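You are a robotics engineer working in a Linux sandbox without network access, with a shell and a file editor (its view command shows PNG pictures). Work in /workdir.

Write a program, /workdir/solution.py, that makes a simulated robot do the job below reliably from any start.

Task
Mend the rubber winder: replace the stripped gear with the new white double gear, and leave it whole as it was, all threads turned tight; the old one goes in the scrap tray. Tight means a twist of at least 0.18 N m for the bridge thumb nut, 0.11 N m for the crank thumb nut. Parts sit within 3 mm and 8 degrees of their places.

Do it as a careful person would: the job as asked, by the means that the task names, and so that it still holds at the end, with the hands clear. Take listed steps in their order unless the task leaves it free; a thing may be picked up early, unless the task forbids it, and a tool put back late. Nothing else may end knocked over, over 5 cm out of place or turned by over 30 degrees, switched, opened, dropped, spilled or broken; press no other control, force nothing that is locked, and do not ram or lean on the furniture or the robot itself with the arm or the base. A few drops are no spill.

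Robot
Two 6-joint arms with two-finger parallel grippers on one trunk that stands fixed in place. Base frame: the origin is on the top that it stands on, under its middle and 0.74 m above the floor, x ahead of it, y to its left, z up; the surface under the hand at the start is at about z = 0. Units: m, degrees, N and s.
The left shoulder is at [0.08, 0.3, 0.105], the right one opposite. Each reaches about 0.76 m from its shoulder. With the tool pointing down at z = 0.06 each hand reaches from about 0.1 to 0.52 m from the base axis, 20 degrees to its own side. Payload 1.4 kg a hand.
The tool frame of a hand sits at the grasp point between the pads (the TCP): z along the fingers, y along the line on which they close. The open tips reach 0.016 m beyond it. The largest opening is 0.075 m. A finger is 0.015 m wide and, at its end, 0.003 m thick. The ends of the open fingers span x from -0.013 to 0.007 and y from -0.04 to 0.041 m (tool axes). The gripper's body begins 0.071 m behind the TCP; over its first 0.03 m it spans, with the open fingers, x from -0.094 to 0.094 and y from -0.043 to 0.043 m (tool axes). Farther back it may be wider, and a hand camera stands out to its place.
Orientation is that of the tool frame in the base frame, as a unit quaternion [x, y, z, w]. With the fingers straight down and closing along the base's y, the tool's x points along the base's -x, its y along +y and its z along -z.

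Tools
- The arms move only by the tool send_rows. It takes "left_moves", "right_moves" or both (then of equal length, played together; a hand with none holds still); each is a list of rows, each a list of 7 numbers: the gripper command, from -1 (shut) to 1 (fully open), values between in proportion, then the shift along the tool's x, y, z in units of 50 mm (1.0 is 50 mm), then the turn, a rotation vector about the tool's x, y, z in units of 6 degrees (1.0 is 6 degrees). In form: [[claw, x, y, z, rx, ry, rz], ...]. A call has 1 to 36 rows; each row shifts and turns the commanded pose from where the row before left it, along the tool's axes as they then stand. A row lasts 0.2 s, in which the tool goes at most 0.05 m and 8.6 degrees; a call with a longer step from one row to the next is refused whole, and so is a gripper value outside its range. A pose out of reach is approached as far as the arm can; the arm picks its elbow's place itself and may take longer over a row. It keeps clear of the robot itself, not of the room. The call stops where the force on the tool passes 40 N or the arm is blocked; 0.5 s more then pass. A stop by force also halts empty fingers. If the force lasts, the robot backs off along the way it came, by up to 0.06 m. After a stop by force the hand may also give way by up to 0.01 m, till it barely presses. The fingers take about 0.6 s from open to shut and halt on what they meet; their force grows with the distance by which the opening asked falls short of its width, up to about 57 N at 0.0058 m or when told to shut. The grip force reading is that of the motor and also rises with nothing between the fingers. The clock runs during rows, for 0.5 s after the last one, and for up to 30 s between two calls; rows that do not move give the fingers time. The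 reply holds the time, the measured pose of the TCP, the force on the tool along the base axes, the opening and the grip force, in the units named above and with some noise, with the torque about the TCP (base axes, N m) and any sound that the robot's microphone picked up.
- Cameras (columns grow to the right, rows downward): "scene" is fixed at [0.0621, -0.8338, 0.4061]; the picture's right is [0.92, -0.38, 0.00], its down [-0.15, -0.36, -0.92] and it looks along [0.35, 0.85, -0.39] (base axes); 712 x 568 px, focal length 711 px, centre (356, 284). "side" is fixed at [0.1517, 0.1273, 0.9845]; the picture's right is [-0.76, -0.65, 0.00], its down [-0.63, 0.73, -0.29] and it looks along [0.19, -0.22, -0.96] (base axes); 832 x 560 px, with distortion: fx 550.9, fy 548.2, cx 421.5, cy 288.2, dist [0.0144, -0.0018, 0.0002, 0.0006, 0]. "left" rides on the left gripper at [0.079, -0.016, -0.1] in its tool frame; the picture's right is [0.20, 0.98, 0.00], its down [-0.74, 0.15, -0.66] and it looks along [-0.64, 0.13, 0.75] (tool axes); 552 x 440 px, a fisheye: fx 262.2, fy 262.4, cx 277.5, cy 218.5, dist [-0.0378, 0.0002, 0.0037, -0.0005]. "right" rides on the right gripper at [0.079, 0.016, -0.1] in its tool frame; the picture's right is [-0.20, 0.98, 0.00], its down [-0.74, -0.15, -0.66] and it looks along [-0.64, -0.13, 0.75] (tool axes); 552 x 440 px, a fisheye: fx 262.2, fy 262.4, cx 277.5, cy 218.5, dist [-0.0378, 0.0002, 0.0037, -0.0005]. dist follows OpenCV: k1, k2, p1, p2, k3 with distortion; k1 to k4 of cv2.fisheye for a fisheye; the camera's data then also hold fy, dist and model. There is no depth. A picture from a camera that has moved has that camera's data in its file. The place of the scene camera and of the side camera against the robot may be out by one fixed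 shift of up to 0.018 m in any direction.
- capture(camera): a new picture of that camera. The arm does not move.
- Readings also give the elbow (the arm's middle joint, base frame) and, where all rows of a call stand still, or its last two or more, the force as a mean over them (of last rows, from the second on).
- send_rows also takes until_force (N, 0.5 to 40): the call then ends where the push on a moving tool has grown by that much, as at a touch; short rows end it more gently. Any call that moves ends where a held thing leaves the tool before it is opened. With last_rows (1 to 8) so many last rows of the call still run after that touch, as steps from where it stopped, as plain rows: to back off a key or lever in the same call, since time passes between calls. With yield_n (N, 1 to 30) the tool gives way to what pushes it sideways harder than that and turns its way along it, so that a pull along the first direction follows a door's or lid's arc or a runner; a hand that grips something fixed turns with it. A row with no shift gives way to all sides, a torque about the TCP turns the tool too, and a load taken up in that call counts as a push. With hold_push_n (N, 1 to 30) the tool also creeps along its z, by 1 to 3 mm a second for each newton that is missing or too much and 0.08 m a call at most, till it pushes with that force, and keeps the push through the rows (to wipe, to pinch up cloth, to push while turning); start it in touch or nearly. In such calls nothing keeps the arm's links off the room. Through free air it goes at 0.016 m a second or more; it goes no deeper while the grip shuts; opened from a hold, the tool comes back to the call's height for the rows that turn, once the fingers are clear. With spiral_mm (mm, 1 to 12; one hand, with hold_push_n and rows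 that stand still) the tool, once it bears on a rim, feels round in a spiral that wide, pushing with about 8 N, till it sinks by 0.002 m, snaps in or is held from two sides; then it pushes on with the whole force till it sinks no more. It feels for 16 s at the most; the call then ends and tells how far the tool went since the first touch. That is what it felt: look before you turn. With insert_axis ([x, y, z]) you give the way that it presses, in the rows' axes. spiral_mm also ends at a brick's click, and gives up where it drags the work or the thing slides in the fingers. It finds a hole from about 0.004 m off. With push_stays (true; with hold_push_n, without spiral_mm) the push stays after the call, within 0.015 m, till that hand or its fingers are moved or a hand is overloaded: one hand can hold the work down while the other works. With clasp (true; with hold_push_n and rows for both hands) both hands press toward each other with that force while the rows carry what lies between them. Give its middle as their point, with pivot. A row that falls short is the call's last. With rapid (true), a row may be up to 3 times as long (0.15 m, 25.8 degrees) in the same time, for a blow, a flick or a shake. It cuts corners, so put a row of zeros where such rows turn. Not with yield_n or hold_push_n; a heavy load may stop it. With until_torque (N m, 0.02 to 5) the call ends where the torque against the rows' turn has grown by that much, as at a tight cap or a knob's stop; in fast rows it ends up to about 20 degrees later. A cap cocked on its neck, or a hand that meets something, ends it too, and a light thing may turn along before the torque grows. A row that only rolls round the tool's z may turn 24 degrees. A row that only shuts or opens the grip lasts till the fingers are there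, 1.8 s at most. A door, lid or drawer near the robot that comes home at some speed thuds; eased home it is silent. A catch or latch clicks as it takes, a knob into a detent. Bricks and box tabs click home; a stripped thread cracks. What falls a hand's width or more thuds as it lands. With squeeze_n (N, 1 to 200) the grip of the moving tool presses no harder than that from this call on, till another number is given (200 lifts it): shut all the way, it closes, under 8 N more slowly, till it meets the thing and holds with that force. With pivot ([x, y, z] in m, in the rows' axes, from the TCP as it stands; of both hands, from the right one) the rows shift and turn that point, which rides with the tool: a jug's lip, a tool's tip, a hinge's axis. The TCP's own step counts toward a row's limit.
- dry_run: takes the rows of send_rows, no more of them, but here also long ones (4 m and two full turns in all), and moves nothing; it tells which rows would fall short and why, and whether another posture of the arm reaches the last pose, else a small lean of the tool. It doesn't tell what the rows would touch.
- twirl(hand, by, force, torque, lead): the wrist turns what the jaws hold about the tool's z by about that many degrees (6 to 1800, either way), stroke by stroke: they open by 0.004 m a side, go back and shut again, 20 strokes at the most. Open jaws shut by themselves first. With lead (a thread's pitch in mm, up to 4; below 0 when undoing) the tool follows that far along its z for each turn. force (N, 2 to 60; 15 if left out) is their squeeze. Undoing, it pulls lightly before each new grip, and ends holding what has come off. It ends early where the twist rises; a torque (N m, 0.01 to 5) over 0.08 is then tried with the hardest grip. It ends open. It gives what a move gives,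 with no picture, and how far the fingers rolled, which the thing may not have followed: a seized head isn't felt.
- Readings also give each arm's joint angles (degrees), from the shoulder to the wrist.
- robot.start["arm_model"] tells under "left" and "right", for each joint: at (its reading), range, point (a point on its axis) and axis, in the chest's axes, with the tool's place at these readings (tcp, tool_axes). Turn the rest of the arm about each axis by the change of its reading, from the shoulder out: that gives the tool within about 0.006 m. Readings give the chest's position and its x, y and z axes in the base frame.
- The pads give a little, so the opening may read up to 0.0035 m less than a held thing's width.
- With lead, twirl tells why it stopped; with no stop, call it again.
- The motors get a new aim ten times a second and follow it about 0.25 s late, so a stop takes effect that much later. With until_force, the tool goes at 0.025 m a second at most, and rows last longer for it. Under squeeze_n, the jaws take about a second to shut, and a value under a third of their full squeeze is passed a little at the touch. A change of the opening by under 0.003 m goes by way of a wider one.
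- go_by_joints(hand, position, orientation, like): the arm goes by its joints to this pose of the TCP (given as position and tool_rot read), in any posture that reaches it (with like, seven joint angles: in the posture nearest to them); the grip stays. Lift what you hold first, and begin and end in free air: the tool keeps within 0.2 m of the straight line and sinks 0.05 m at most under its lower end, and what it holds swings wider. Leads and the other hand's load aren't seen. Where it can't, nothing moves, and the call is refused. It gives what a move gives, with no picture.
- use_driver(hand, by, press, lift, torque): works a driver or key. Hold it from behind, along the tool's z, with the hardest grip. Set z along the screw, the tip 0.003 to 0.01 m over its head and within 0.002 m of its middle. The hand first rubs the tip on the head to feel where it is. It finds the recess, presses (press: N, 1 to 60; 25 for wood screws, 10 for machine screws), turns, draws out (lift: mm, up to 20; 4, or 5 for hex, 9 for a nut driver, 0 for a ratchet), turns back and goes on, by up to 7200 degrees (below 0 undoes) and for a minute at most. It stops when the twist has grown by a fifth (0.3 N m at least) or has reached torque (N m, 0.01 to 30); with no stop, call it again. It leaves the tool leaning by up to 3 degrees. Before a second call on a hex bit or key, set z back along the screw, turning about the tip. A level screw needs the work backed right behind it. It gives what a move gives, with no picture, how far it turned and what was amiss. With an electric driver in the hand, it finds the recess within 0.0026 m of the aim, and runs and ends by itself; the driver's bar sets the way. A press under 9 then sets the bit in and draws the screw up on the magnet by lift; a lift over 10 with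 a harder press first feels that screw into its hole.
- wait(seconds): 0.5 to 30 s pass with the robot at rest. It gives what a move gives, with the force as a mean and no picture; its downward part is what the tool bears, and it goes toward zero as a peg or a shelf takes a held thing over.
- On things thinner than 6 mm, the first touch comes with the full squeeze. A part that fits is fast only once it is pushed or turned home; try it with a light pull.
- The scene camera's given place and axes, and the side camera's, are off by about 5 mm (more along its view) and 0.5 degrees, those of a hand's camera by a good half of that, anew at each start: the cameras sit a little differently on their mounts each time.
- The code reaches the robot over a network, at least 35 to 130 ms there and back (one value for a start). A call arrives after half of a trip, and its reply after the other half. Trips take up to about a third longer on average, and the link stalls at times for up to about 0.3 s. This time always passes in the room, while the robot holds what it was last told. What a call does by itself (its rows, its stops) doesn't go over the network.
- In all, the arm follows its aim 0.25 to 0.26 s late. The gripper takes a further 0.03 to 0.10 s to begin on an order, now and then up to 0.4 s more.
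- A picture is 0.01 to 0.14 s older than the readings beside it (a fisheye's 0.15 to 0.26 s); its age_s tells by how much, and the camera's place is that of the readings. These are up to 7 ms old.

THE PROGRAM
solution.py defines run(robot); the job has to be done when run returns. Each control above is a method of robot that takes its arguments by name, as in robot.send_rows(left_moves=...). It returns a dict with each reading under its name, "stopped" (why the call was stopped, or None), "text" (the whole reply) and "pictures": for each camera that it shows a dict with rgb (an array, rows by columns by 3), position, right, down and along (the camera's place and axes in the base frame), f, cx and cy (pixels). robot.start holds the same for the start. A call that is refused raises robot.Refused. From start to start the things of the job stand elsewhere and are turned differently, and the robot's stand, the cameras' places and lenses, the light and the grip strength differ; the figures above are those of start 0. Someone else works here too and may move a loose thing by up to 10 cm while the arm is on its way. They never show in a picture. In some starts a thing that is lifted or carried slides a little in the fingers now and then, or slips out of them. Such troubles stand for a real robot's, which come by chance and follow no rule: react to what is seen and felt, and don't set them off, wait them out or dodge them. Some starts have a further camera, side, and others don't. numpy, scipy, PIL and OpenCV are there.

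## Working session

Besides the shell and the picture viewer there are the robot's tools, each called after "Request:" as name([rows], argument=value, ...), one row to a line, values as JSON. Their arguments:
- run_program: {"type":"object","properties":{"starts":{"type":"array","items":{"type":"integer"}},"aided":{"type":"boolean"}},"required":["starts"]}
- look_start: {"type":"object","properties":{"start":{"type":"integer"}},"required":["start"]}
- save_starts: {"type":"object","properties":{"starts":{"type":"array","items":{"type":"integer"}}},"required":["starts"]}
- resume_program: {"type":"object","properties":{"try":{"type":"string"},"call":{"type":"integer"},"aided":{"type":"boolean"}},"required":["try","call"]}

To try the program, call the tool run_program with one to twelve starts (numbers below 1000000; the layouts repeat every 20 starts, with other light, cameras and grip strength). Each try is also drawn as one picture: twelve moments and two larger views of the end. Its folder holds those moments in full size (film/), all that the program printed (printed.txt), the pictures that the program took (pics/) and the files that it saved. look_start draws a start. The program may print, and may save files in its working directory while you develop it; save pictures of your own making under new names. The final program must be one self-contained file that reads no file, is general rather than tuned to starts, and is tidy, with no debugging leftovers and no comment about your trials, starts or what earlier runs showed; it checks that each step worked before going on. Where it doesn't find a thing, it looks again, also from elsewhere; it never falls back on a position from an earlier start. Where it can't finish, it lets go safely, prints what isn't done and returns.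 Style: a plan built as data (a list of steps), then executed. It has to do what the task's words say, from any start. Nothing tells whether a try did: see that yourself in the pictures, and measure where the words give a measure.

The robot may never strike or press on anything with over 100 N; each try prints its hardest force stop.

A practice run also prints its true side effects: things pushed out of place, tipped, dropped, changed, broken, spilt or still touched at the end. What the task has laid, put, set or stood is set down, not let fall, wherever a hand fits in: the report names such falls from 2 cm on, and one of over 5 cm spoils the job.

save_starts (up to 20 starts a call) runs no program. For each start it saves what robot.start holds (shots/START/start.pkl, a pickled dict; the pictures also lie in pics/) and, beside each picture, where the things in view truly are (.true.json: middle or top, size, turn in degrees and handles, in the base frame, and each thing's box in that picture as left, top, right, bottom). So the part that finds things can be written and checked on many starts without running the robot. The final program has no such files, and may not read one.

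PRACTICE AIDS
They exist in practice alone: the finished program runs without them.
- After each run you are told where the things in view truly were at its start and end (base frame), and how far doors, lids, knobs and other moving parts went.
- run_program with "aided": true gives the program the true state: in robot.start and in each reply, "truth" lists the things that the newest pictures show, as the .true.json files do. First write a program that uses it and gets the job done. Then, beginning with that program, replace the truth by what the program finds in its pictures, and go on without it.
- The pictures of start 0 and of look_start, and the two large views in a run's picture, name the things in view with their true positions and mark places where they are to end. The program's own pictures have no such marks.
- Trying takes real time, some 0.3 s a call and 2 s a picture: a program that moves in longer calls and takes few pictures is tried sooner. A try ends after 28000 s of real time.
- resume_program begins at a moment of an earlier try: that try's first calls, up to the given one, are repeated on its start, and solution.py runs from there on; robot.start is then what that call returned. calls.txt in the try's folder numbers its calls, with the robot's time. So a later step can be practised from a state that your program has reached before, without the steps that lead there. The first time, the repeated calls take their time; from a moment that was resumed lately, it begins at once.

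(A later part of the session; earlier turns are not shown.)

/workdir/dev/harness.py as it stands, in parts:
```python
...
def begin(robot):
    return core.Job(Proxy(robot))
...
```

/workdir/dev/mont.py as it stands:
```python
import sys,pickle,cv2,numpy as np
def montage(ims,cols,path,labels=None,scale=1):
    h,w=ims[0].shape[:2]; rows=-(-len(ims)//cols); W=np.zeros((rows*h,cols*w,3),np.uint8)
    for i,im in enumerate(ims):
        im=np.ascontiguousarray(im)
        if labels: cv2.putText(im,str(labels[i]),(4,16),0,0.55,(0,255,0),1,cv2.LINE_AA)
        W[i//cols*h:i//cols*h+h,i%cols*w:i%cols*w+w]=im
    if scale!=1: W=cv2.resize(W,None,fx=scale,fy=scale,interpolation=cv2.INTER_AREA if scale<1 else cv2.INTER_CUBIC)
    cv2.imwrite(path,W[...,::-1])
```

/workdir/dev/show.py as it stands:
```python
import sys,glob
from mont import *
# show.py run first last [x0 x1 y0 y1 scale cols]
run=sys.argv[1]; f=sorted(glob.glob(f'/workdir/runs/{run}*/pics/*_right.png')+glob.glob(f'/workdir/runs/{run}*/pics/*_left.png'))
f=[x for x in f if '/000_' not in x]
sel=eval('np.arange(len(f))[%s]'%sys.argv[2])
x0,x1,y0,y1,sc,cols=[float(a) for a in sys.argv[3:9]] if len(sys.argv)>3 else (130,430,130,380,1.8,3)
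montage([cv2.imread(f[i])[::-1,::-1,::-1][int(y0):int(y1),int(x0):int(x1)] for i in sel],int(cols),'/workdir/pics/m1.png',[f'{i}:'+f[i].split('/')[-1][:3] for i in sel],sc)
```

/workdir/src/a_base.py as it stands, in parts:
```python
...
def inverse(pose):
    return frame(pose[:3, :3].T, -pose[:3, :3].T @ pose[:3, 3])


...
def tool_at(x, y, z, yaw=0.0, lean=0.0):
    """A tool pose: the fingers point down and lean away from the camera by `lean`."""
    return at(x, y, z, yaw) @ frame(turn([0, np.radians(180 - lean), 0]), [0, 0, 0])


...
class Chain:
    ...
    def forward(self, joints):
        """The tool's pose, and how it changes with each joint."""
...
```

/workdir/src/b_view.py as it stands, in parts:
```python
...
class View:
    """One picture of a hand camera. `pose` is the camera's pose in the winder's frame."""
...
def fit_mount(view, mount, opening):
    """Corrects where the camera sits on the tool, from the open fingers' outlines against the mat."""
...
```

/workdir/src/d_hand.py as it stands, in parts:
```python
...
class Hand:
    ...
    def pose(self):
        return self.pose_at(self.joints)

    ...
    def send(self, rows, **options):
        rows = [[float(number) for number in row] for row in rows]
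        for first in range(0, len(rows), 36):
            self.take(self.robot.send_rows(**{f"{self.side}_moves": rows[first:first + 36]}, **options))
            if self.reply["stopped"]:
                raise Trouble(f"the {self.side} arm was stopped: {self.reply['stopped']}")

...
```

Request:
resume_program(try="008_start0", call=36, aided=true)

```text
start 0: the program crashed; ended at 277 s after 63 calls; force stops 0; side effects: winder nut1 is still touched; picture: runs/009_start0/film.png
truly, at the start (base frame, m): pinion middle [0.355, -0.12, 0.068], turned -90.0 degrees; white double gear middle [0.273, -0.405, 0.019], turned 171.0 degrees; drive gear middle [0.355, -0.2, 0.082], turned -90.0 degrees; gear bridge middle [0.355, -0.171, 0.086], turned -90.0 degrees; crank middle [0.355, -0.174, 0.115], turned -90.0 degrees; bridge thumb nut middle [0.355, -0.094, 0.096], turned -90.0 degrees; bridge thumb nut middle [0.355, -0.248, 0.096], turned -90.0 degrees; crank thumb nut middle [0.355, -0.2, 0.123], turned -90.0 degrees; stripped gear middle [0.355, -0.16, 0.063], turned -90.0 degrees; scrap tray top [0.325, 0.16, 0.013], turned -90.0 degrees; winder frame middle [0.355, -0.17, 0.071], turned -90.0 degrees; winder board middle [0.395, -0.17, 0.014], turned -90.0 degrees; scrap tray middle [0.325, 0.16, 0.022], turned -90.0 degrees; winder leaflet middle [0.685, -0.17, 0.133], turned -90.0 degrees; ring weight middle [0.335, -0.71, 0.01], turned -90.0 degrees; ring weight middle [0.27, -0.71, 0.01], turned -90.0 degrees
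truly, at the end (base frame, m): pinion middle [0.355, -0.12, 0.068], turned -92.0 degrees; white double gear middle [0.273, -0.405, 0.019], turned 171.0 degrees; drive gear middle [0.355, -0.2, 0.082], turned -93.0 degrees; gear bridge middle [0.355, -0.171, 0.087], turned -90.0 degrees; crank middle [0.364, 0.029, 0.018], turned -90.0 degrees; bridge thumb nut middle [0.355, -0.094, 0.101], turned -94.0 degrees; bridge thumb nut middle [0.355, -0.248, 0.098], turned 95.0 degrees; crank thumb nut middle [0.425, -0.319, 0.016], turned -151.0 degrees; stripped gear middle [0.355, -0.16, 0.063], turned -87.0 degrees; scrap tray top [0.325, 0.16, 0.013], turned -90.0 degrees; winder frame middle [0.355, -0.17, 0.071], turned -90.0 degrees; winder board middle [0.395, -0.17, 0.014], turned -90.0 degrees; scrap tray middle [0.325, 0.16, 0.022], turned -90.0 degrees; winder leaflet middle [0.685, -0.17, 0.133], turned -90.0 degrees
 over [([69.0, -153.0, 38.0], -150.0, 2)]
 put [ 1.16  0.86 -0.96  0.12 -0.08 -0.09] [-0.3, -0.3, 0.7]
 left [([70.0, -149.0, 16.0], -151.0, 0)]
== crank nut parked: call 43 t 104
 reach [ 0.49  0.36 -1.05  0.07  0.1   0.22]
19.0
 lifted [-0.16 -0.18 -0.95 -0.01  0.13  0.01] [([1.0, -4.0, 164.0], -93.0, 3)] 19.0
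 over [([-25.0, 190.0, 49.0], -92.0, 3)]
 put [ 1.93 -5.43  9.46 -0.72 -0.07 -0.41] [1.2, -1.1, 10.8]
 left [([9.0, 199.0, 18.0], -90.0, 90)]
== crank parked: call 58 t 126
 reach [ 0.34 -1.34 -1.03 -0.3   0.87 -0.05]
 again [ 1.15  1.6   1.1   0.34 -0.34 -0.03] [([0.0, 76.0, 99.0], 71.0, 0), ([0.0, -78.0, 96.0], -89.0, 0)]
  pull 4.2 [-0.69  0.02 -0.08 -0.75  0.71  1.05] [-1.8, -2.4, -6.2]
  pull 4.8 [-1.27 -0.61  0.11 -0.56  0.89  1.2 ] [-2.9, -4.0, -7.2]
  pull 5.4 [-0.38 -0.41  0.12 -0.34  0.47  1.19] [-2.2, -3.6, -6.6]
  pull 6.0 [-0.68  1.32  6.9   0.22  0.26  0.74] [-1.4, -0.9, -0.8]
 lifted [-1.19  0.63 -2.92 -0.29 -0.09  0.15] [([0.0, 76.0, 101.0], -94.0, 0), ([0.0, -78.0, 96.0], -90.0, 0)] 0.1
 over [([0.0, 76.0, 101.0], -94.0, 0), ([0.0, -78.0, 96.0], -90.0, 0)]
 put [ 1.36  0.49 -0.35 -0.02 -0.41  0.04] [0.6, -0.1, 1.7]
 left [([0.0, 76.0, 101.0], -94.0, 0), ([0.0, -78.0, 96.0], -90.0, 0)]
== nut 1: call 89 t 236
 reach [ 0.65  1.7  -0.14 -0.03 -0.2   0.22]
Traceback (most recent call last):
  File "solution.py", line 10, in run
    unscrew(h,0,-78,93,26,-45,110,'bridge thumb nut'); put(h,tips(70,-250,13),38,'bridge thumb nut'); save(job,'nut 2')
    ~~~~~~~^^^^^^^^^^^^^^^^^^^^^^^^^^^^^^^^^^^^^^^^^^
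  File "/workdir/dev/explore.py", line 21, in unscrew
    h.send(h.rows_to([h.reported])+h.jaw_rows(width+9)+h.roll_rows(hi-h.aimed_roll)+h.jaw_rows(width+9)+h.jaw_rows(width-(5 if i==0 else 2.5))+h.roll_rows(lo-hi)); rise+=(hi-lo)/360
    ~~~~~~^^^^^^^^^^^^^^^^^^^^^^^^^^^^^^^^^^^^^^^^^^^^^^^^^^^^^^^^^^^^^^^^^^^^^^^^^^^^^^^^^^^^^^^^^^^^^^^^^^^^^^^^^^^^^^^^^^^^^^^^^^^^^^^^^^^^^^^^^^^^^^^^^^^^^^^^
  File "core_used.py", line 385, in send
    raise Trouble(f"the {self.side} arm was stopped: {self.reply['stopped']}")
core.Trouble: the right arm was stopped: stopped in row 17 (right hand): the held thing left the tool; the commanded pose is now the measured one
```

```bash
cd /workdir/dev; python3 show.py 009 '1:' 150 410 130 350 1.25 5; ls ../runs/009_start0/pics | wc -l
```

```text
36
```

View /workdir/pics/m1.png

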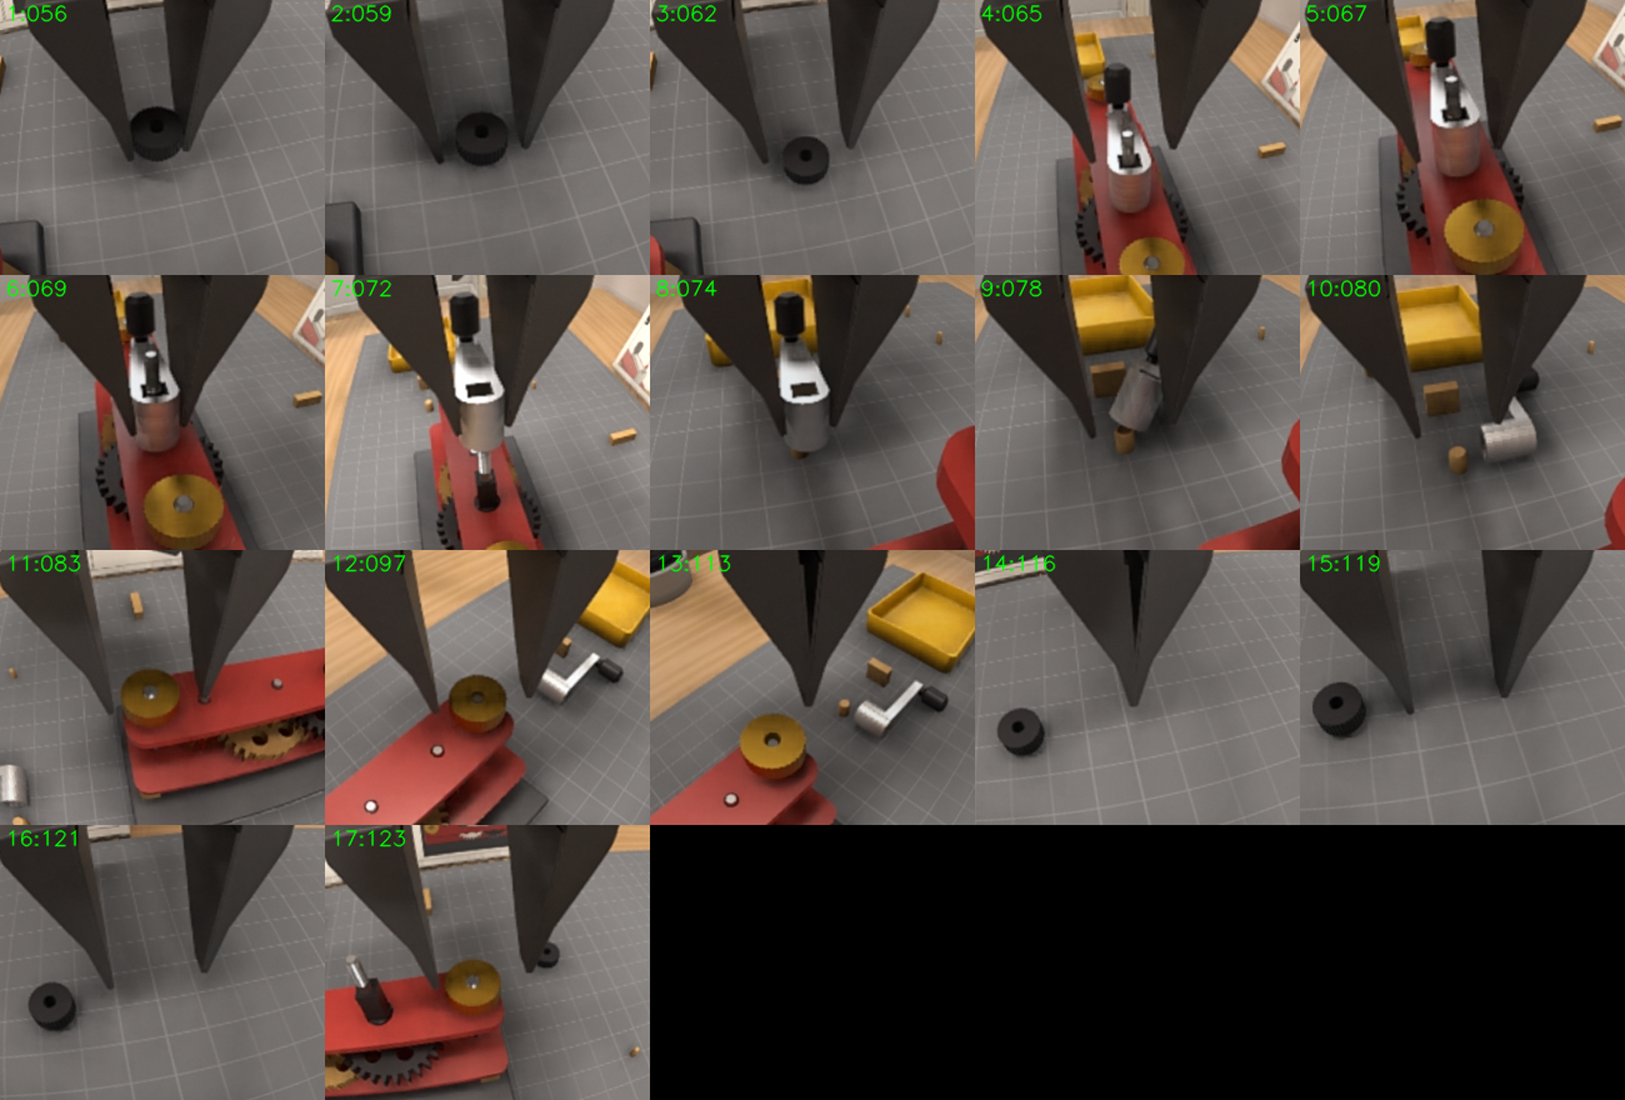

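```bash
cd /workdir/dev; cat > t11.py <<'E'
from harness import *
from core import *
for st in (0,3,6):
    S,X=pickle.load(open(f'/workdir/dev/S6_{st}.pkl','rb')); X=X.copy(); X[:3,3]*=1e3
    m,w=fit_mount(View(S[0]['pic']),X,S[0]['open']*1e3)
    print('start',st)
    for s in S[:9]:
        C=s['C'].copy(); C[:3,3]*=1e3; M=s['M'].copy(); M[:3,3]*=1e3
        P=C@inverse(m); d=gap(M,P)*[1,1,1,57.3,57.3,57.3]
        if s is S[0]: d0=d; M0=M
        print(np.degrees(s['q'][5]).round(),d-d0,'read',(gap(M0,M)*[1,1,1,57.3,57.3,57.3])[:5])
L=pickle.load(open('/workdir/runs/009_start0/log.pkl','rb'))
for e in L:
    if e['kind']=='look':
        print(e['n'],'roll',np.degrees(e['joints'][5]).round(),e['pose'][:3,3],'corr',None if e['fit'] is None else gap(e['pose'],e['fit']@inverse(e['mount']))*[1,1,1,57.3,57.3,57.3],round(e['opening'],1))
    else: print('   ',e['n'],'short',np.degrees(e['path'][-1]-e['joints']),'lead',np.degrees(e['lead']),round(e['opening'],1))
E
python3 t11.py
```

```text
start 0
-17.0 [0. 0. 0. 0. 0. 0.] read [0. 0. 0. 0. 0.]
-57.0 [ 0.04  1.07  0.66 -0.14 -0.19  0.23] read [  9.8  -29.8    0.1   -0.49   0.16]
-97.0 [-0.12  0.5   2.48 -0.24 -0.4   0.16] read [ 35.8  -44.6    0.2   -0.91   0.36]
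-58.0 [-0.01  0.73  0.81 -0.12 -0.28  0.27] read [ 10.5  -30.1   -0.4   -0.49   0.27]
-18.0 [ 0.03  0.74 -0.07  0.06  0.02  0.26] read [-1.   -1.3  -2.   -0.01  0.23]
22.0 [ 0.21  0.98  0.37  0.19 -0.04  0.44] read [ 9.   26.9  -2.    0.46  0.11]
62.0 [0.39 1.03 1.96 0.29 0.01 0.41] read [34.8  42.   -1.9   1.04 -0.08]
23.0 [0.7  1.23 0.37 0.11 0.01 0.18] read [ 9.1  27.2  -2.1   0.58  0.11]
-17.0 [ 0.28  0.97 -0.27 -0.02 -0.05  0.12] read [-1.2  -0.8  -2.1   0.12  0.34]
start 3
-17.0 [0. 0. 0. 0. 0. 0.] read [0. 0. 0. 0. 0.]
-57.0 [-1.21 -0.08 -1.45  0.25 -0.06  0.  ] read [ 11.   -28.9   -2.    -0.49   0.16]
-97.0 [-1.96 -0.6  -2.16  0.46  0.09 -0.04] read [ 36.2  -44.2   -3.2   -0.79   0.49]
-58.0 [-0.95 -0.08 -1.48  0.29 -0.06  0.28] read [ 10.5  -29.6   -3.6   -0.38   0.39]
-18.0 [ 0.36 -0.08 -0.17 -0.03 -0.06  0.2 ] read [-0.6  -1.2  -3.8   0.11  0.35]
22.0 [ 0.97 -0.38  0.99 -0.32  0.07  0.35] read [ 9.5  27.   -4.2   0.57  0.35]
62.0 [ 1.04 -1.59  1.97 -0.36  0.43  0.32] read [35.6  42.6  -4.3   1.04  0.17]
23.0 [ 1.15 -0.27  0.98 -0.3   0.14  0.1 ] read [10.1  27.6  -4.6   0.58  0.34]
-17.0 [ 0.11 -0.26  0.03 -0.1   0.1  -0.07] read [-0.3  -0.1  -5.1   0.23  0.34]
start 6
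-17.0 [0. 0. 0. 0. 0. 0.] read [0. 0. 0. 0. 0.]
-57.0 [ 0.13  0.06 -0.12  0.09  0.07 -0.12] read [ 11.   -28.5   -0.7   -0.7   -0.24]
-97.0 [ 0.11  0.27  0.05  0.05  0.09 -0.1 ] read [ 36.8  -43.6   -0.7   -1.17  -0.2 ]
-58.0 [ 0.09 -0.33  0.23  0.02 -0.02  0.16] read [ 11.6  -28.9   -1.7   -0.58  -0.12]
-18.0 [-0.36 -0.59 -0.17  0.08 -0.03  0.22] read [ 0.9  -0.7  -1.8  -0.12 -0.  ]
22.0 [-0.74 -0.6  -0.4  -0.1  -0.11  0.1 ] read [10.6  27.8  -1.8   0.48  0.15]
62.0 [-1.09 -0.14 -0.43 -0.11 -0.19  0.28] read [36.3  43.1  -1.7   0.9   0.36]
23.0 [-0.7  -0.56 -0.54 -0.08 -0.06 -0.01] read [11.3  28.8  -2.5   0.49  0.15]
-17.0 [-0.07 -0.21 -0.1   0.   -0.03 -0.09] read [ 0.3   0.   -3.1  -0.    0.11]
    37 short [-0.22 -0.38  0.98 -0.69  0.13 -0.04] lead [ 0.32  0.97  0.67 -0.46  0.46  0.44] 21.2
38 roll -5.0 [  71.82 -151.43   46.71] corr [-1.49 -1.35 -0.22  0.73  0.68 -0.04] 21.2
    39 short [-0.06 -0.09  0.64 -0.48  0.13 -0.16] lead [ 0.27  0.89  0.75 -0.54  0.46  0.43] 21.2
41 roll -3.0 [  71.06 -148.94   27.54] corr [-0.13  0.01 -0.31 -0.01  0.03  0.03] 34.2
    42 short [ 0.07 -1.1   0.35 -0.47  0.05  0.  ] lead [-0.3  -0.95 -0.6   0.5   0.46 -0.45] 34.2
43 roll -3.0 [  68.61 -150.25   48.05] corr [ 0.56  1.39 -0.31  0.07 -0.04  0.13] 34.2
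    44 short [ 0.   -0.18 -0.09 -0.02 -0.08  0.01] lead [ 0.27  0.89  0.75 -0.54  0.46  0.43] 32.2
45 roll -74.0 [  0.52 -34.97 141.45] corr [ 0.3  -1.86  0.55 -0.51 -0.58 -0.12] 32.2
    46 short [ 0.02 -0.22  0.02  0.06  0.12  0.24] lead [ 0.27  0.85  0.72 -0.54  0.    0.44] 32.2
47 roll -73.0 [  0.49 -32.6  113.73] corr [-0.28 -0.78  0.01 -0.11  0.04 -0.03] 32.2
49 roll -73.0 [  0.31 -33.4  113.75] corr [ 0.17  0.17 -0.11 -0.13 -0.05 -0.  ] 19.0
    50 short [ 0.13 -0.07 -0.18 -0.05 -0.    0.16] lead [ 0.    0.79 -0.6   0.5   0.    0.  ] 19.0
51 roll -73.0 [  0.09 -34.16 162.49] corr [ 0.23  0.74  0.2   0.08 -0.11 -0.02] 19.0
    52 short [ 0.28  0.3  -0.4   0.11  0.13  0.34] lead [ 0.27  0.79  0.73 -0.53  0.44  0.5 ] 19.0
53 roll -44.0 [-26.38 163.47  51.5 ] corr [ 0.19 -2.55 -3.46 -1.02  0.25  0.03] 19.0
    54 short [ 0.49  0.74  1.81 -3.05 -0.52  0.19] lead [ 0.34  0.87  0.66 -0.5   0.47  0.57] 19.0
56 roll -43.0 [-26.64 160.67  44.79] corr [-0.58  0.7  -0.18 -0.02 -0.07  0.04] 31.8
    57 short [ 0.03 -0.29 -0.15 -0.09 -0.16  0.08] lead [ 0.34 -0.95 -0.6   0.5  -0.55  0.57] 31.8
58 roll -43.0 [-30.37 165.59  57.11] corr [ 0.63 -0.67 -0.52 -0.1  -0.1  -0.09] 31.8
    59 short [ 0.07 -0.18 -0.8   0.17  0.12  0.33] lead [ 0.34 -0.95  0.66 -0.5   0.47  0.57] 38.3
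60 roll 28.0 [ -0.38  71.98 114.66] corr [-0.59  1.72  2.48  0.81  0.3  -0.19] 38.3
    61 short [ 0.26 -0.86  0.94 -0.98  0.18  0.22] lead [ 0.36 -0.99  0.59 -0.46  0.5   0.64] 38.3
    69 short [-0.13 -0.25  0.03  0.31  0.01 -0.07] lead [ 0.43  0.87  0.66 -0.53  0.55  0.69] 37.9
70 roll -105.0 [  2.    76.25 124.16] corr [-0.86 -0.33  0.08  0.14 -0.51  0.02] 37.9
    71 short [-0.06  0.01  0.22  0.24  0.04 -0.09] lead [ 0.43  0.8   0.67 -0.53  0.55  0.69] 37.9
    73 short [-0.1  -0.7  -0.88  0.56 -0.12  0.95] lead [ 0.   0.  -0.6  0.5  0.   0. ] 25.3
    75 short [ 0.02 -0.51 -1.07  0.52  0.1   1.23] lead [ 0.   0.  -0.6  0.5  0.   0. ] 25.2
    77 short [ 0.04 -0.23 -1.47  1.12 -0.01  1.23] lead [ 0.   0.  -0.6  0.5  0.   0. ] 24.6
    79 short [-0.05 -0.07 -0.12  0.08  0.33  0.69] lead [ 0.   0.  -0.6  0.5  0.   0. ] 23.0
    81 short [-0.03  0.13 -0.74  0.35 -0.02 -0.02] lead [ 0.    0.81 -0.6   0.5   0.    0.  ] 0.1
82 roll -104.0 [ -5.94  99.93 122.44] corr [-0.02  1.5  -0.46 -0.11 -0.27  0.14] 0.1
    83 short [-0.27  0.12  0.27 -0.22 -0.1  -0.29] lead [ 0.43  0.81  0.72 -0.47  0.55  0.67] 0.1
84 roll -11.0 [  70.78 -201.69   46.92] corr [-0.88 -2.01  0.92  1.48  0.21 -0.03] 0.1
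    85 short [-0.08  0.24  0.28 -0.12  0.04 -0.04] lead [ 0.36  0.84  0.79 -0.52  0.52  0.6 ] 0.1
87 roll -10.0 [  71.46 -199.3    28.17] corr [ 0.02 -0.07 -0.15 -0.07  0.12 -0.13] 38.0
    88 short [ 0.11 -0.87  0.38 -0.27  0.01  0.02] lead [-0.3  -0.99 -0.6   0.5   0.   -0.45] 38.0
89 roll -10.0 [  69.69 -200.7    49.37] corr [ 1.11  1.45 -0.38 -0.05 -0.16  0.25] 38.0
```

```bash
cat > /workdir/solution.py <<'E'
import sys; sys.path.insert(0,'/workdir/dev')
from explore import *
def run(robot):
    job=begin(robot); h=job.right
    x,y=h.pose[:2,3]
    h.go(tool_at(x,y,170),tool_at(330,-430,150),tool_at(330,-430,130))
    q0=h.joints.copy()
    def ramp(j,a,b,n,hold,**kw):
        rows=[]
        for k in range(1,n+1):
            q=q0.copy(); q[j]+=np.radians(a+(b-a)*k/n); A=h.chain.forward(q)[0]; w=gap(h.aim,A)
            rows.append([1,*(w[:3]@h.aim[:3,:3]/50),*(np.degrees(w[3:]@h.aim[:3,:3])/6)]); h.aim=A
        t=h.robot.t
        h.send(rows+[[1,0,0,0,0,0,0]]*hold,**kw); r1=np.degrees(q-h.joints)[j]; t=h.robot.t-t
        h.send([[1,0,0,0,0,0,0]]*2); r2=np.degrees(q-h.joints)[j]
        print('j',j,'v',round((b-a)/n/0.2),'hold',hold,kw,'res %.2f final %.2f'%(r1,r2),'t %.2f'%t)
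    for j,amp in ((0,12),(1,-12),(2,-12),(3,-20),(4,20),(5,32)):
        for hold in (0,1):
            ramp(j,0,amp,4,hold); ramp(j,amp,0,4,hold)
    for hold in (0,1,2):
        ramp(5,0,90,5,hold,rapid=True); ramp(5,90,0,5,hold,rapid=True)
    ramp(5,0,96,4,0,rapid=True); ramp(5,96,0,4,0,rapid=True)
    ramp(5,0,48,4,0,rapid=True); ramp(5,48,0,4,0,rapid=True)
    ramp(5,0,32,4,0,rapid=True); ramp(5,32,0,4,0,rapid=True)
    ramp(5,0,16,4,0); ramp(5,16,0,4,0)
    ramp(5,0,8,1,0); ramp(5,8,0,1,0)
E
```

```text
(no output)
```

Request:
run_program(starts=[0,3])

```text
start 0: the program ran to its end; ended at 102 s after 81 calls; force stops 0; side effects: none; picture: runs/010_start0/film.png
truly, at the start (base frame, m): pinion middle [0.355, -0.12, 0.068], turned -90.0 degrees; white double gear middle [0.273, -0.405, 0.019], turned 171.0 degrees; drive gear middle [0.355, -0.2, 0.082], turned -90.0 degrees; gear bridge middle [0.355, -0.171, 0.086], turned -90.0 degrees; crank middle [0.355, -0.174, 0.115], turned -90.0 degrees; bridge thumb nut middle [0.355, -0.094, 0.096], turned -90.0 degrees; bridge thumb nut middle [0.355, -0.248, 0.096], turned -90.0 degrees; crank thumb nut middle [0.355, -0.2, 0.123], turned -90.0 degrees; stripped gear middle [0.355, -0.16, 0.063], turned -90.0 degrees; scrap tray top [0.325, 0.16, 0.013], turned -90.0 degrees; winder frame middle [0.355, -0.17, 0.071], turned -90.0 degrees; winder board middle [0.395, -0.17, 0.014], turned -90.0 degrees; scrap tray middle [0.325, 0.16, 0.022], turned -90.0 degrees; winder leaflet middle [0.685, -0.17, 0.133], turned -90.0 degrees; ring weight middle [0.335, -0.71, 0.01], turned -90.0 degrees; ring weight middle [0.27, -0.71, 0.01], turned -90.0 degrees
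truly, at the end (base frame, m): pinion middle [0.355, -0.12, 0.068], turned -90.0 degrees; white double gear middle [0.273, -0.405, 0.019], turned 171.0 degrees; drive gear middle [0.355, -0.2, 0.082], turned -90.0 degrees; gear bridge middle [0.355, -0.171, 0.086], turned -90.0 degrees; crank middle [0.355, -0.174, 0.115], turned -90.0 degrees; bridge thumb nut middle [0.355, -0.094, 0.096], turned -90.0 degrees; bridge thumb nut middle [0.355, -0.248, 0.096], turned -90.0 degrees; crank thumb nut middle [0.355, -0.2, 0.123], turned -90.0 degrees; stripped gear middle [0.355, -0.16, 0.063], turned -90.0 degrees; scrap tray top [0.325, 0.16, 0.013], turned -90.0 degrees; scrap tray middle [0.325, 0.16, 0.022], turned -90.0 degrees; winder frame middle [0.355, -0.17, 0.071], turned -90.0 degrees; ring weight middle [0.335, -0.71, 0.01], turned -90.0 degrees; winder board middle [0.395, -0.17, 0.014], turned -90.0 degrees; ring weight middle [0.27, -0.71, 0.01], turned -90.0 degrees; bare wing panel middle [0.139, -0.695, 0.014], turned 90.0 degrees
j 0 v 15 hold 0 {} res 0.04 final -0.01 t 1.40
j 0 v -15 hold 0 {} res -0.21 final -0.18 t 1.40
j 0 v 15 hold 1 {} res 0.30 final 0.30 t 1.60
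j 0 v -15 hold 1 {} res -0.13 final -0.13 t 1.60
j 1 v -15 hold 0 {} res -0.68 final -0.67 t 1.40
j 1 v 15 hold 0 {} res 0.51 final 0.51 t 1.30
j 1 v -15 hold 1 {} res -0.97 final -1.00 t 1.60
j 1 v 15 hold 1 {} res 1.03 final 0.94 t 1.60
j 2 v -15 hold 0 {} res -1.66 final -1.62 t 1.40
j 2 v 15 hold 0 {} res -0.05 final -0.06 t 1.50
j 2 v -15 hold 1 {} res -1.04 final -1.01 t 1.50
j 2 v 15 hold 1 {} res 0.83 final 0.77 t 1.70
j 3 v -25 hold 0 {} res -1.58 final -0.91 t 1.40
j 3 v 25 hold 0 {} res 1.20 final 0.52 t 1.30
j 3 v -25 hold 1 {} res -1.35 final -1.25 t 1.60
j 3 v 25 hold 1 {} res 0.01 final -0.10 t 1.60
j 4 v 25 hold 0 {} res 1.73 final 0.85 t 1.40
j 4 v -25 hold 0 {} res -1.42 final -0.55 t 1.40
j 4 v 25 hold 1 {} res 1.20 final 1.00 t 1.60
j 4 v -25 hold 1 {} res -0.66 final -0.40 t 1.60
j 5 v 40 hold 0 {} res 1.96 final 0.40 t 1.40
j 5 v -40 hold 0 {} res -2.40 final -0.91 t 1.40
j 5 v 40 hold 1 {} res 0.80 final 0.44 t 1.50
j 5 v -40 hold 1 {} res -1.12 final -0.77 t 1.60
j 5 v 90 hold 0 {'rapid': True} res 4.01 final 0.54 t 1.60
j 5 v -90 hold 0 {'rapid': True} res -4.30 final -0.80 t 1.50
j 5 v 90 hold 1 {'rapid': True} res 1.63 final 0.74 t 1.80
j 5 v -90 hold 1 {'rapid': True} res -1.48 final -0.44 t 1.70
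j 5 v 90 hold 2 {'rapid': True} res 0.53 final 0.29 t 2.00
j 5 v -90 hold 2 {'rapid': True} res -0.86 final -0.59 t 2.00
j 5 v 120 hold 0 {'rapid': True} res 5.37 final 0.47 t 1.50
j 5 v -120 hold 0 {'rapid': True} res -5.45 final -0.44 t 1.40
j 5 v 60 hold 0 {'rapid': True} res 2.97 final 0.45 t 1.40
j 5 v -60 hold 0 {'rapid': True} res -1.68 final -0.47 t 1.60
j 5 v 40 hold 0 {'rapid': True} res 2.10 final 0.42 t 1.30
j 5 v -40 hold 0 {'rapid': True} res -2.24 final -0.55 t 1.40
j 5 v 20 hold 0 {} res 1.35 final 0.53 t 1.40
j 5 v -20 hold 0 {} res -1.37 final -0.65 t 1.40
j 5 v 40 hold 0 {} res 1.63 final 0.62 t 0.80
j 5 v -40 hold 0 {} res -1.53 final -0.30 t 0.80

start 3: the program ran to its end; ended at 100 s after 81 calls; force stops 0; side effects: none; picture: runs/010_start3/film.png
truly, at the start (base frame, m): pinion middle [0.355, -0.12, 0.068], turned -90.0 degrees; white double gear middle [0.228, -0.278, 0.019], turned 159.0 degrees; drive gear middle [0.355, -0.2, 0.082], turned -90.0 degrees; gear bridge middle [0.355, -0.171, 0.086], turned -90.0 degrees; crank middle [0.355, -0.174, 0.115], turned -90.0 degrees; bridge thumb nut middle [0.355, -0.094, 0.096], turned -90.0 degrees; bridge thumb nut middle [0.355, -0.248, 0.096], turned -90.0 degrees; crank thumb nut middle [0.355, -0.2, 0.123], turned -90.0 degrees; stripped gear middle [0.355, -0.16, 0.063], turned -90.0 degrees; scrap tray top [0.325, 0.16, 0.013], turned -90.0 degrees; winder frame middle [0.355, -0.17, 0.071], turned -90.0 degrees; winder board middle [0.395, -0.17, 0.014], turned -90.0 degrees; scrap tray middle [0.325, 0.16, 0.022], turned -90.0 degrees; winder leaflet middle [0.685, -0.17, 0.133], turned -90.0 degrees; ring weight middle [0.335, -0.71, 0.01], turned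 -90.0 degrees
truly, at the end (base frame, m): pinion middle [0.355, -0.12, 0.068], turned -90.0 degrees; white double gear middle [0.228, -0.278, 0.019], turned 159.0 degrees; drive gear middle [0.355, -0.2, 0.082], turned -90.0 degrees; gear bridge middle [0.355, -0.171, 0.086], turned -90.0 degrees; crank middle [0.355, -0.174, 0.115], turned -90.0 degrees; bridge thumb nut middle [0.355, -0.094, 0.096], turned -90.0 degrees; bridge thumb nut middle [0.355, -0.248, 0.096], turned -90.0 degrees; crank thumb nut middle [0.355, -0.2, 0.123], turned -90.0 degrees; stripped gear middle [0.355, -0.16, 0.063], turned -90.0 degrees; scrap tray top [0.325, 0.16, 0.013], turned -90.0 degrees; scrap tray middle [0.325, 0.16, 0.022], turned -90.0 degrees; winder frame middle [0.355, -0.17, 0.071], turned -90.0 degrees; winder board middle [0.395, -0.17, 0.014], turned -90.0 degrees; ring weight middle [0.335, -0.71, 0.01], turned -90.0 degrees; ring weight middle [0.27, -0.71, 0.01], turned -90.0 degrees; bare wing panel middle [0.139, -0.695, 0.014], turned 90.0 degrees
j 0 v 15 hold 0 {} res 0.21 final 0.19 t 1.30
j 0 v -15 hold 0 {} res -0.29 final -0.26 t 1.40
j 0 v 15 hold 1 {} res 0.28 final 0.28 t 1.60
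j 0 v -15 hold 1 {} res -0.10 final -0.09 t 1.50
j 1 v -15 hold 0 {} res -0.87 final -0.87 t 1.40
j 1 v 15 hold 0 {} res 0.81 final 0.76 t 1.40
j 1 v -15 hold 1 {} res -1.01 final -1.05 t 1.60
j 1 v 15 hold 1 {} res 0.71 final 0.71 t 1.60
j 2 v -15 hold 0 {} res -0.20 final -0.32 t 1.40
j 2 v 15 hold 0 {} res 0.91 final 0.84 t 1.30
j 2 v -15 hold 1 {} res -0.45 final -0.47 t 1.60
j 2 v 15 hold 1 {} res 0.74 final 0.69 t 1.60
j 3 v -25 hold 0 {} res -1.94 final -1.33 t 1.30
j 3 v 25 hold 0 {} res 1.37 final 0.37 t 1.40
j 3 v -25 hold 1 {} res -1.47 final -1.52 t 1.60
j 3 v 25 hold 1 {} res 0.12 final 0.11 t 1.60
j 4 v 25 hold 0 {} res 1.86 final 0.94 t 1.40
j 4 v -25 hold 0 {} res -1.05 final -0.69 t 1.50
j 4 v 25 hold 1 {} res 1.04 final 0.79 t 1.60
j 4 v -25 hold 1 {} res -0.84 final -0.58 t 1.50
j 5 v 40 hold 0 {} res 2.40 final 0.59 t 1.40
j 5 v -40 hold 0 {} res -2.43 final -0.75 t 1.40
j 5 v 40 hold 1 {} res 1.18 final 0.68 t 1.60
j 5 v -40 hold 1 {} res -1.18 final -0.73 t 1.60
j 5 v 90 hold 0 {'rapid': True} res 4.58 final 0.62 t 1.60
j 5 v -90 hold 0 {'rapid': True} res -4.61 final -0.94 t 1.60
j 5 v 90 hold 1 {'rapid': True} res 1.79 final 0.82 t 1.70
j 5 v -90 hold 1 {'rapid': True} res -1.90 final -0.63 t 1.80
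j 5 v 90 hold 2 {'rapid': True} res 1.12 final 0.88 t 1.90
j 5 v -90 hold 2 {'rapid': True} res -1.21 final -0.82 t 1.90
j 5 v 120 hold 0 {'rapid': True} res 5.71 final 0.47 t 1.40
j 5 v -120 hold 0 {'rapid': True} res -5.70 final -0.77 t 1.30
j 5 v 60 hold 0 {'rapid': True} res 3.27 final 0.81 t 1.40
j 5 v -60 hold 0 {'rapid': True} res -3.25 final -0.64 t 1.60
j 5 v 40 hold 0 {'rapid': True} res 2.51 final 0.73 t 1.40
j 5 v -40 hold 0 {'rapid': True} res -2.49 final -0.78 t 1.40
j 5 v 20 hold 0 {} res 1.69 final 0.92 t 1.40
j 5 v -20 hold 0 {} res -1.33 final -0.53 t 1.40
j 5 v 40 hold 0 {} res 2.02 final 0.88 t 0.70
j 5 v -40 hold 0 {} res -1.61 final -0.59 t 0.80
```

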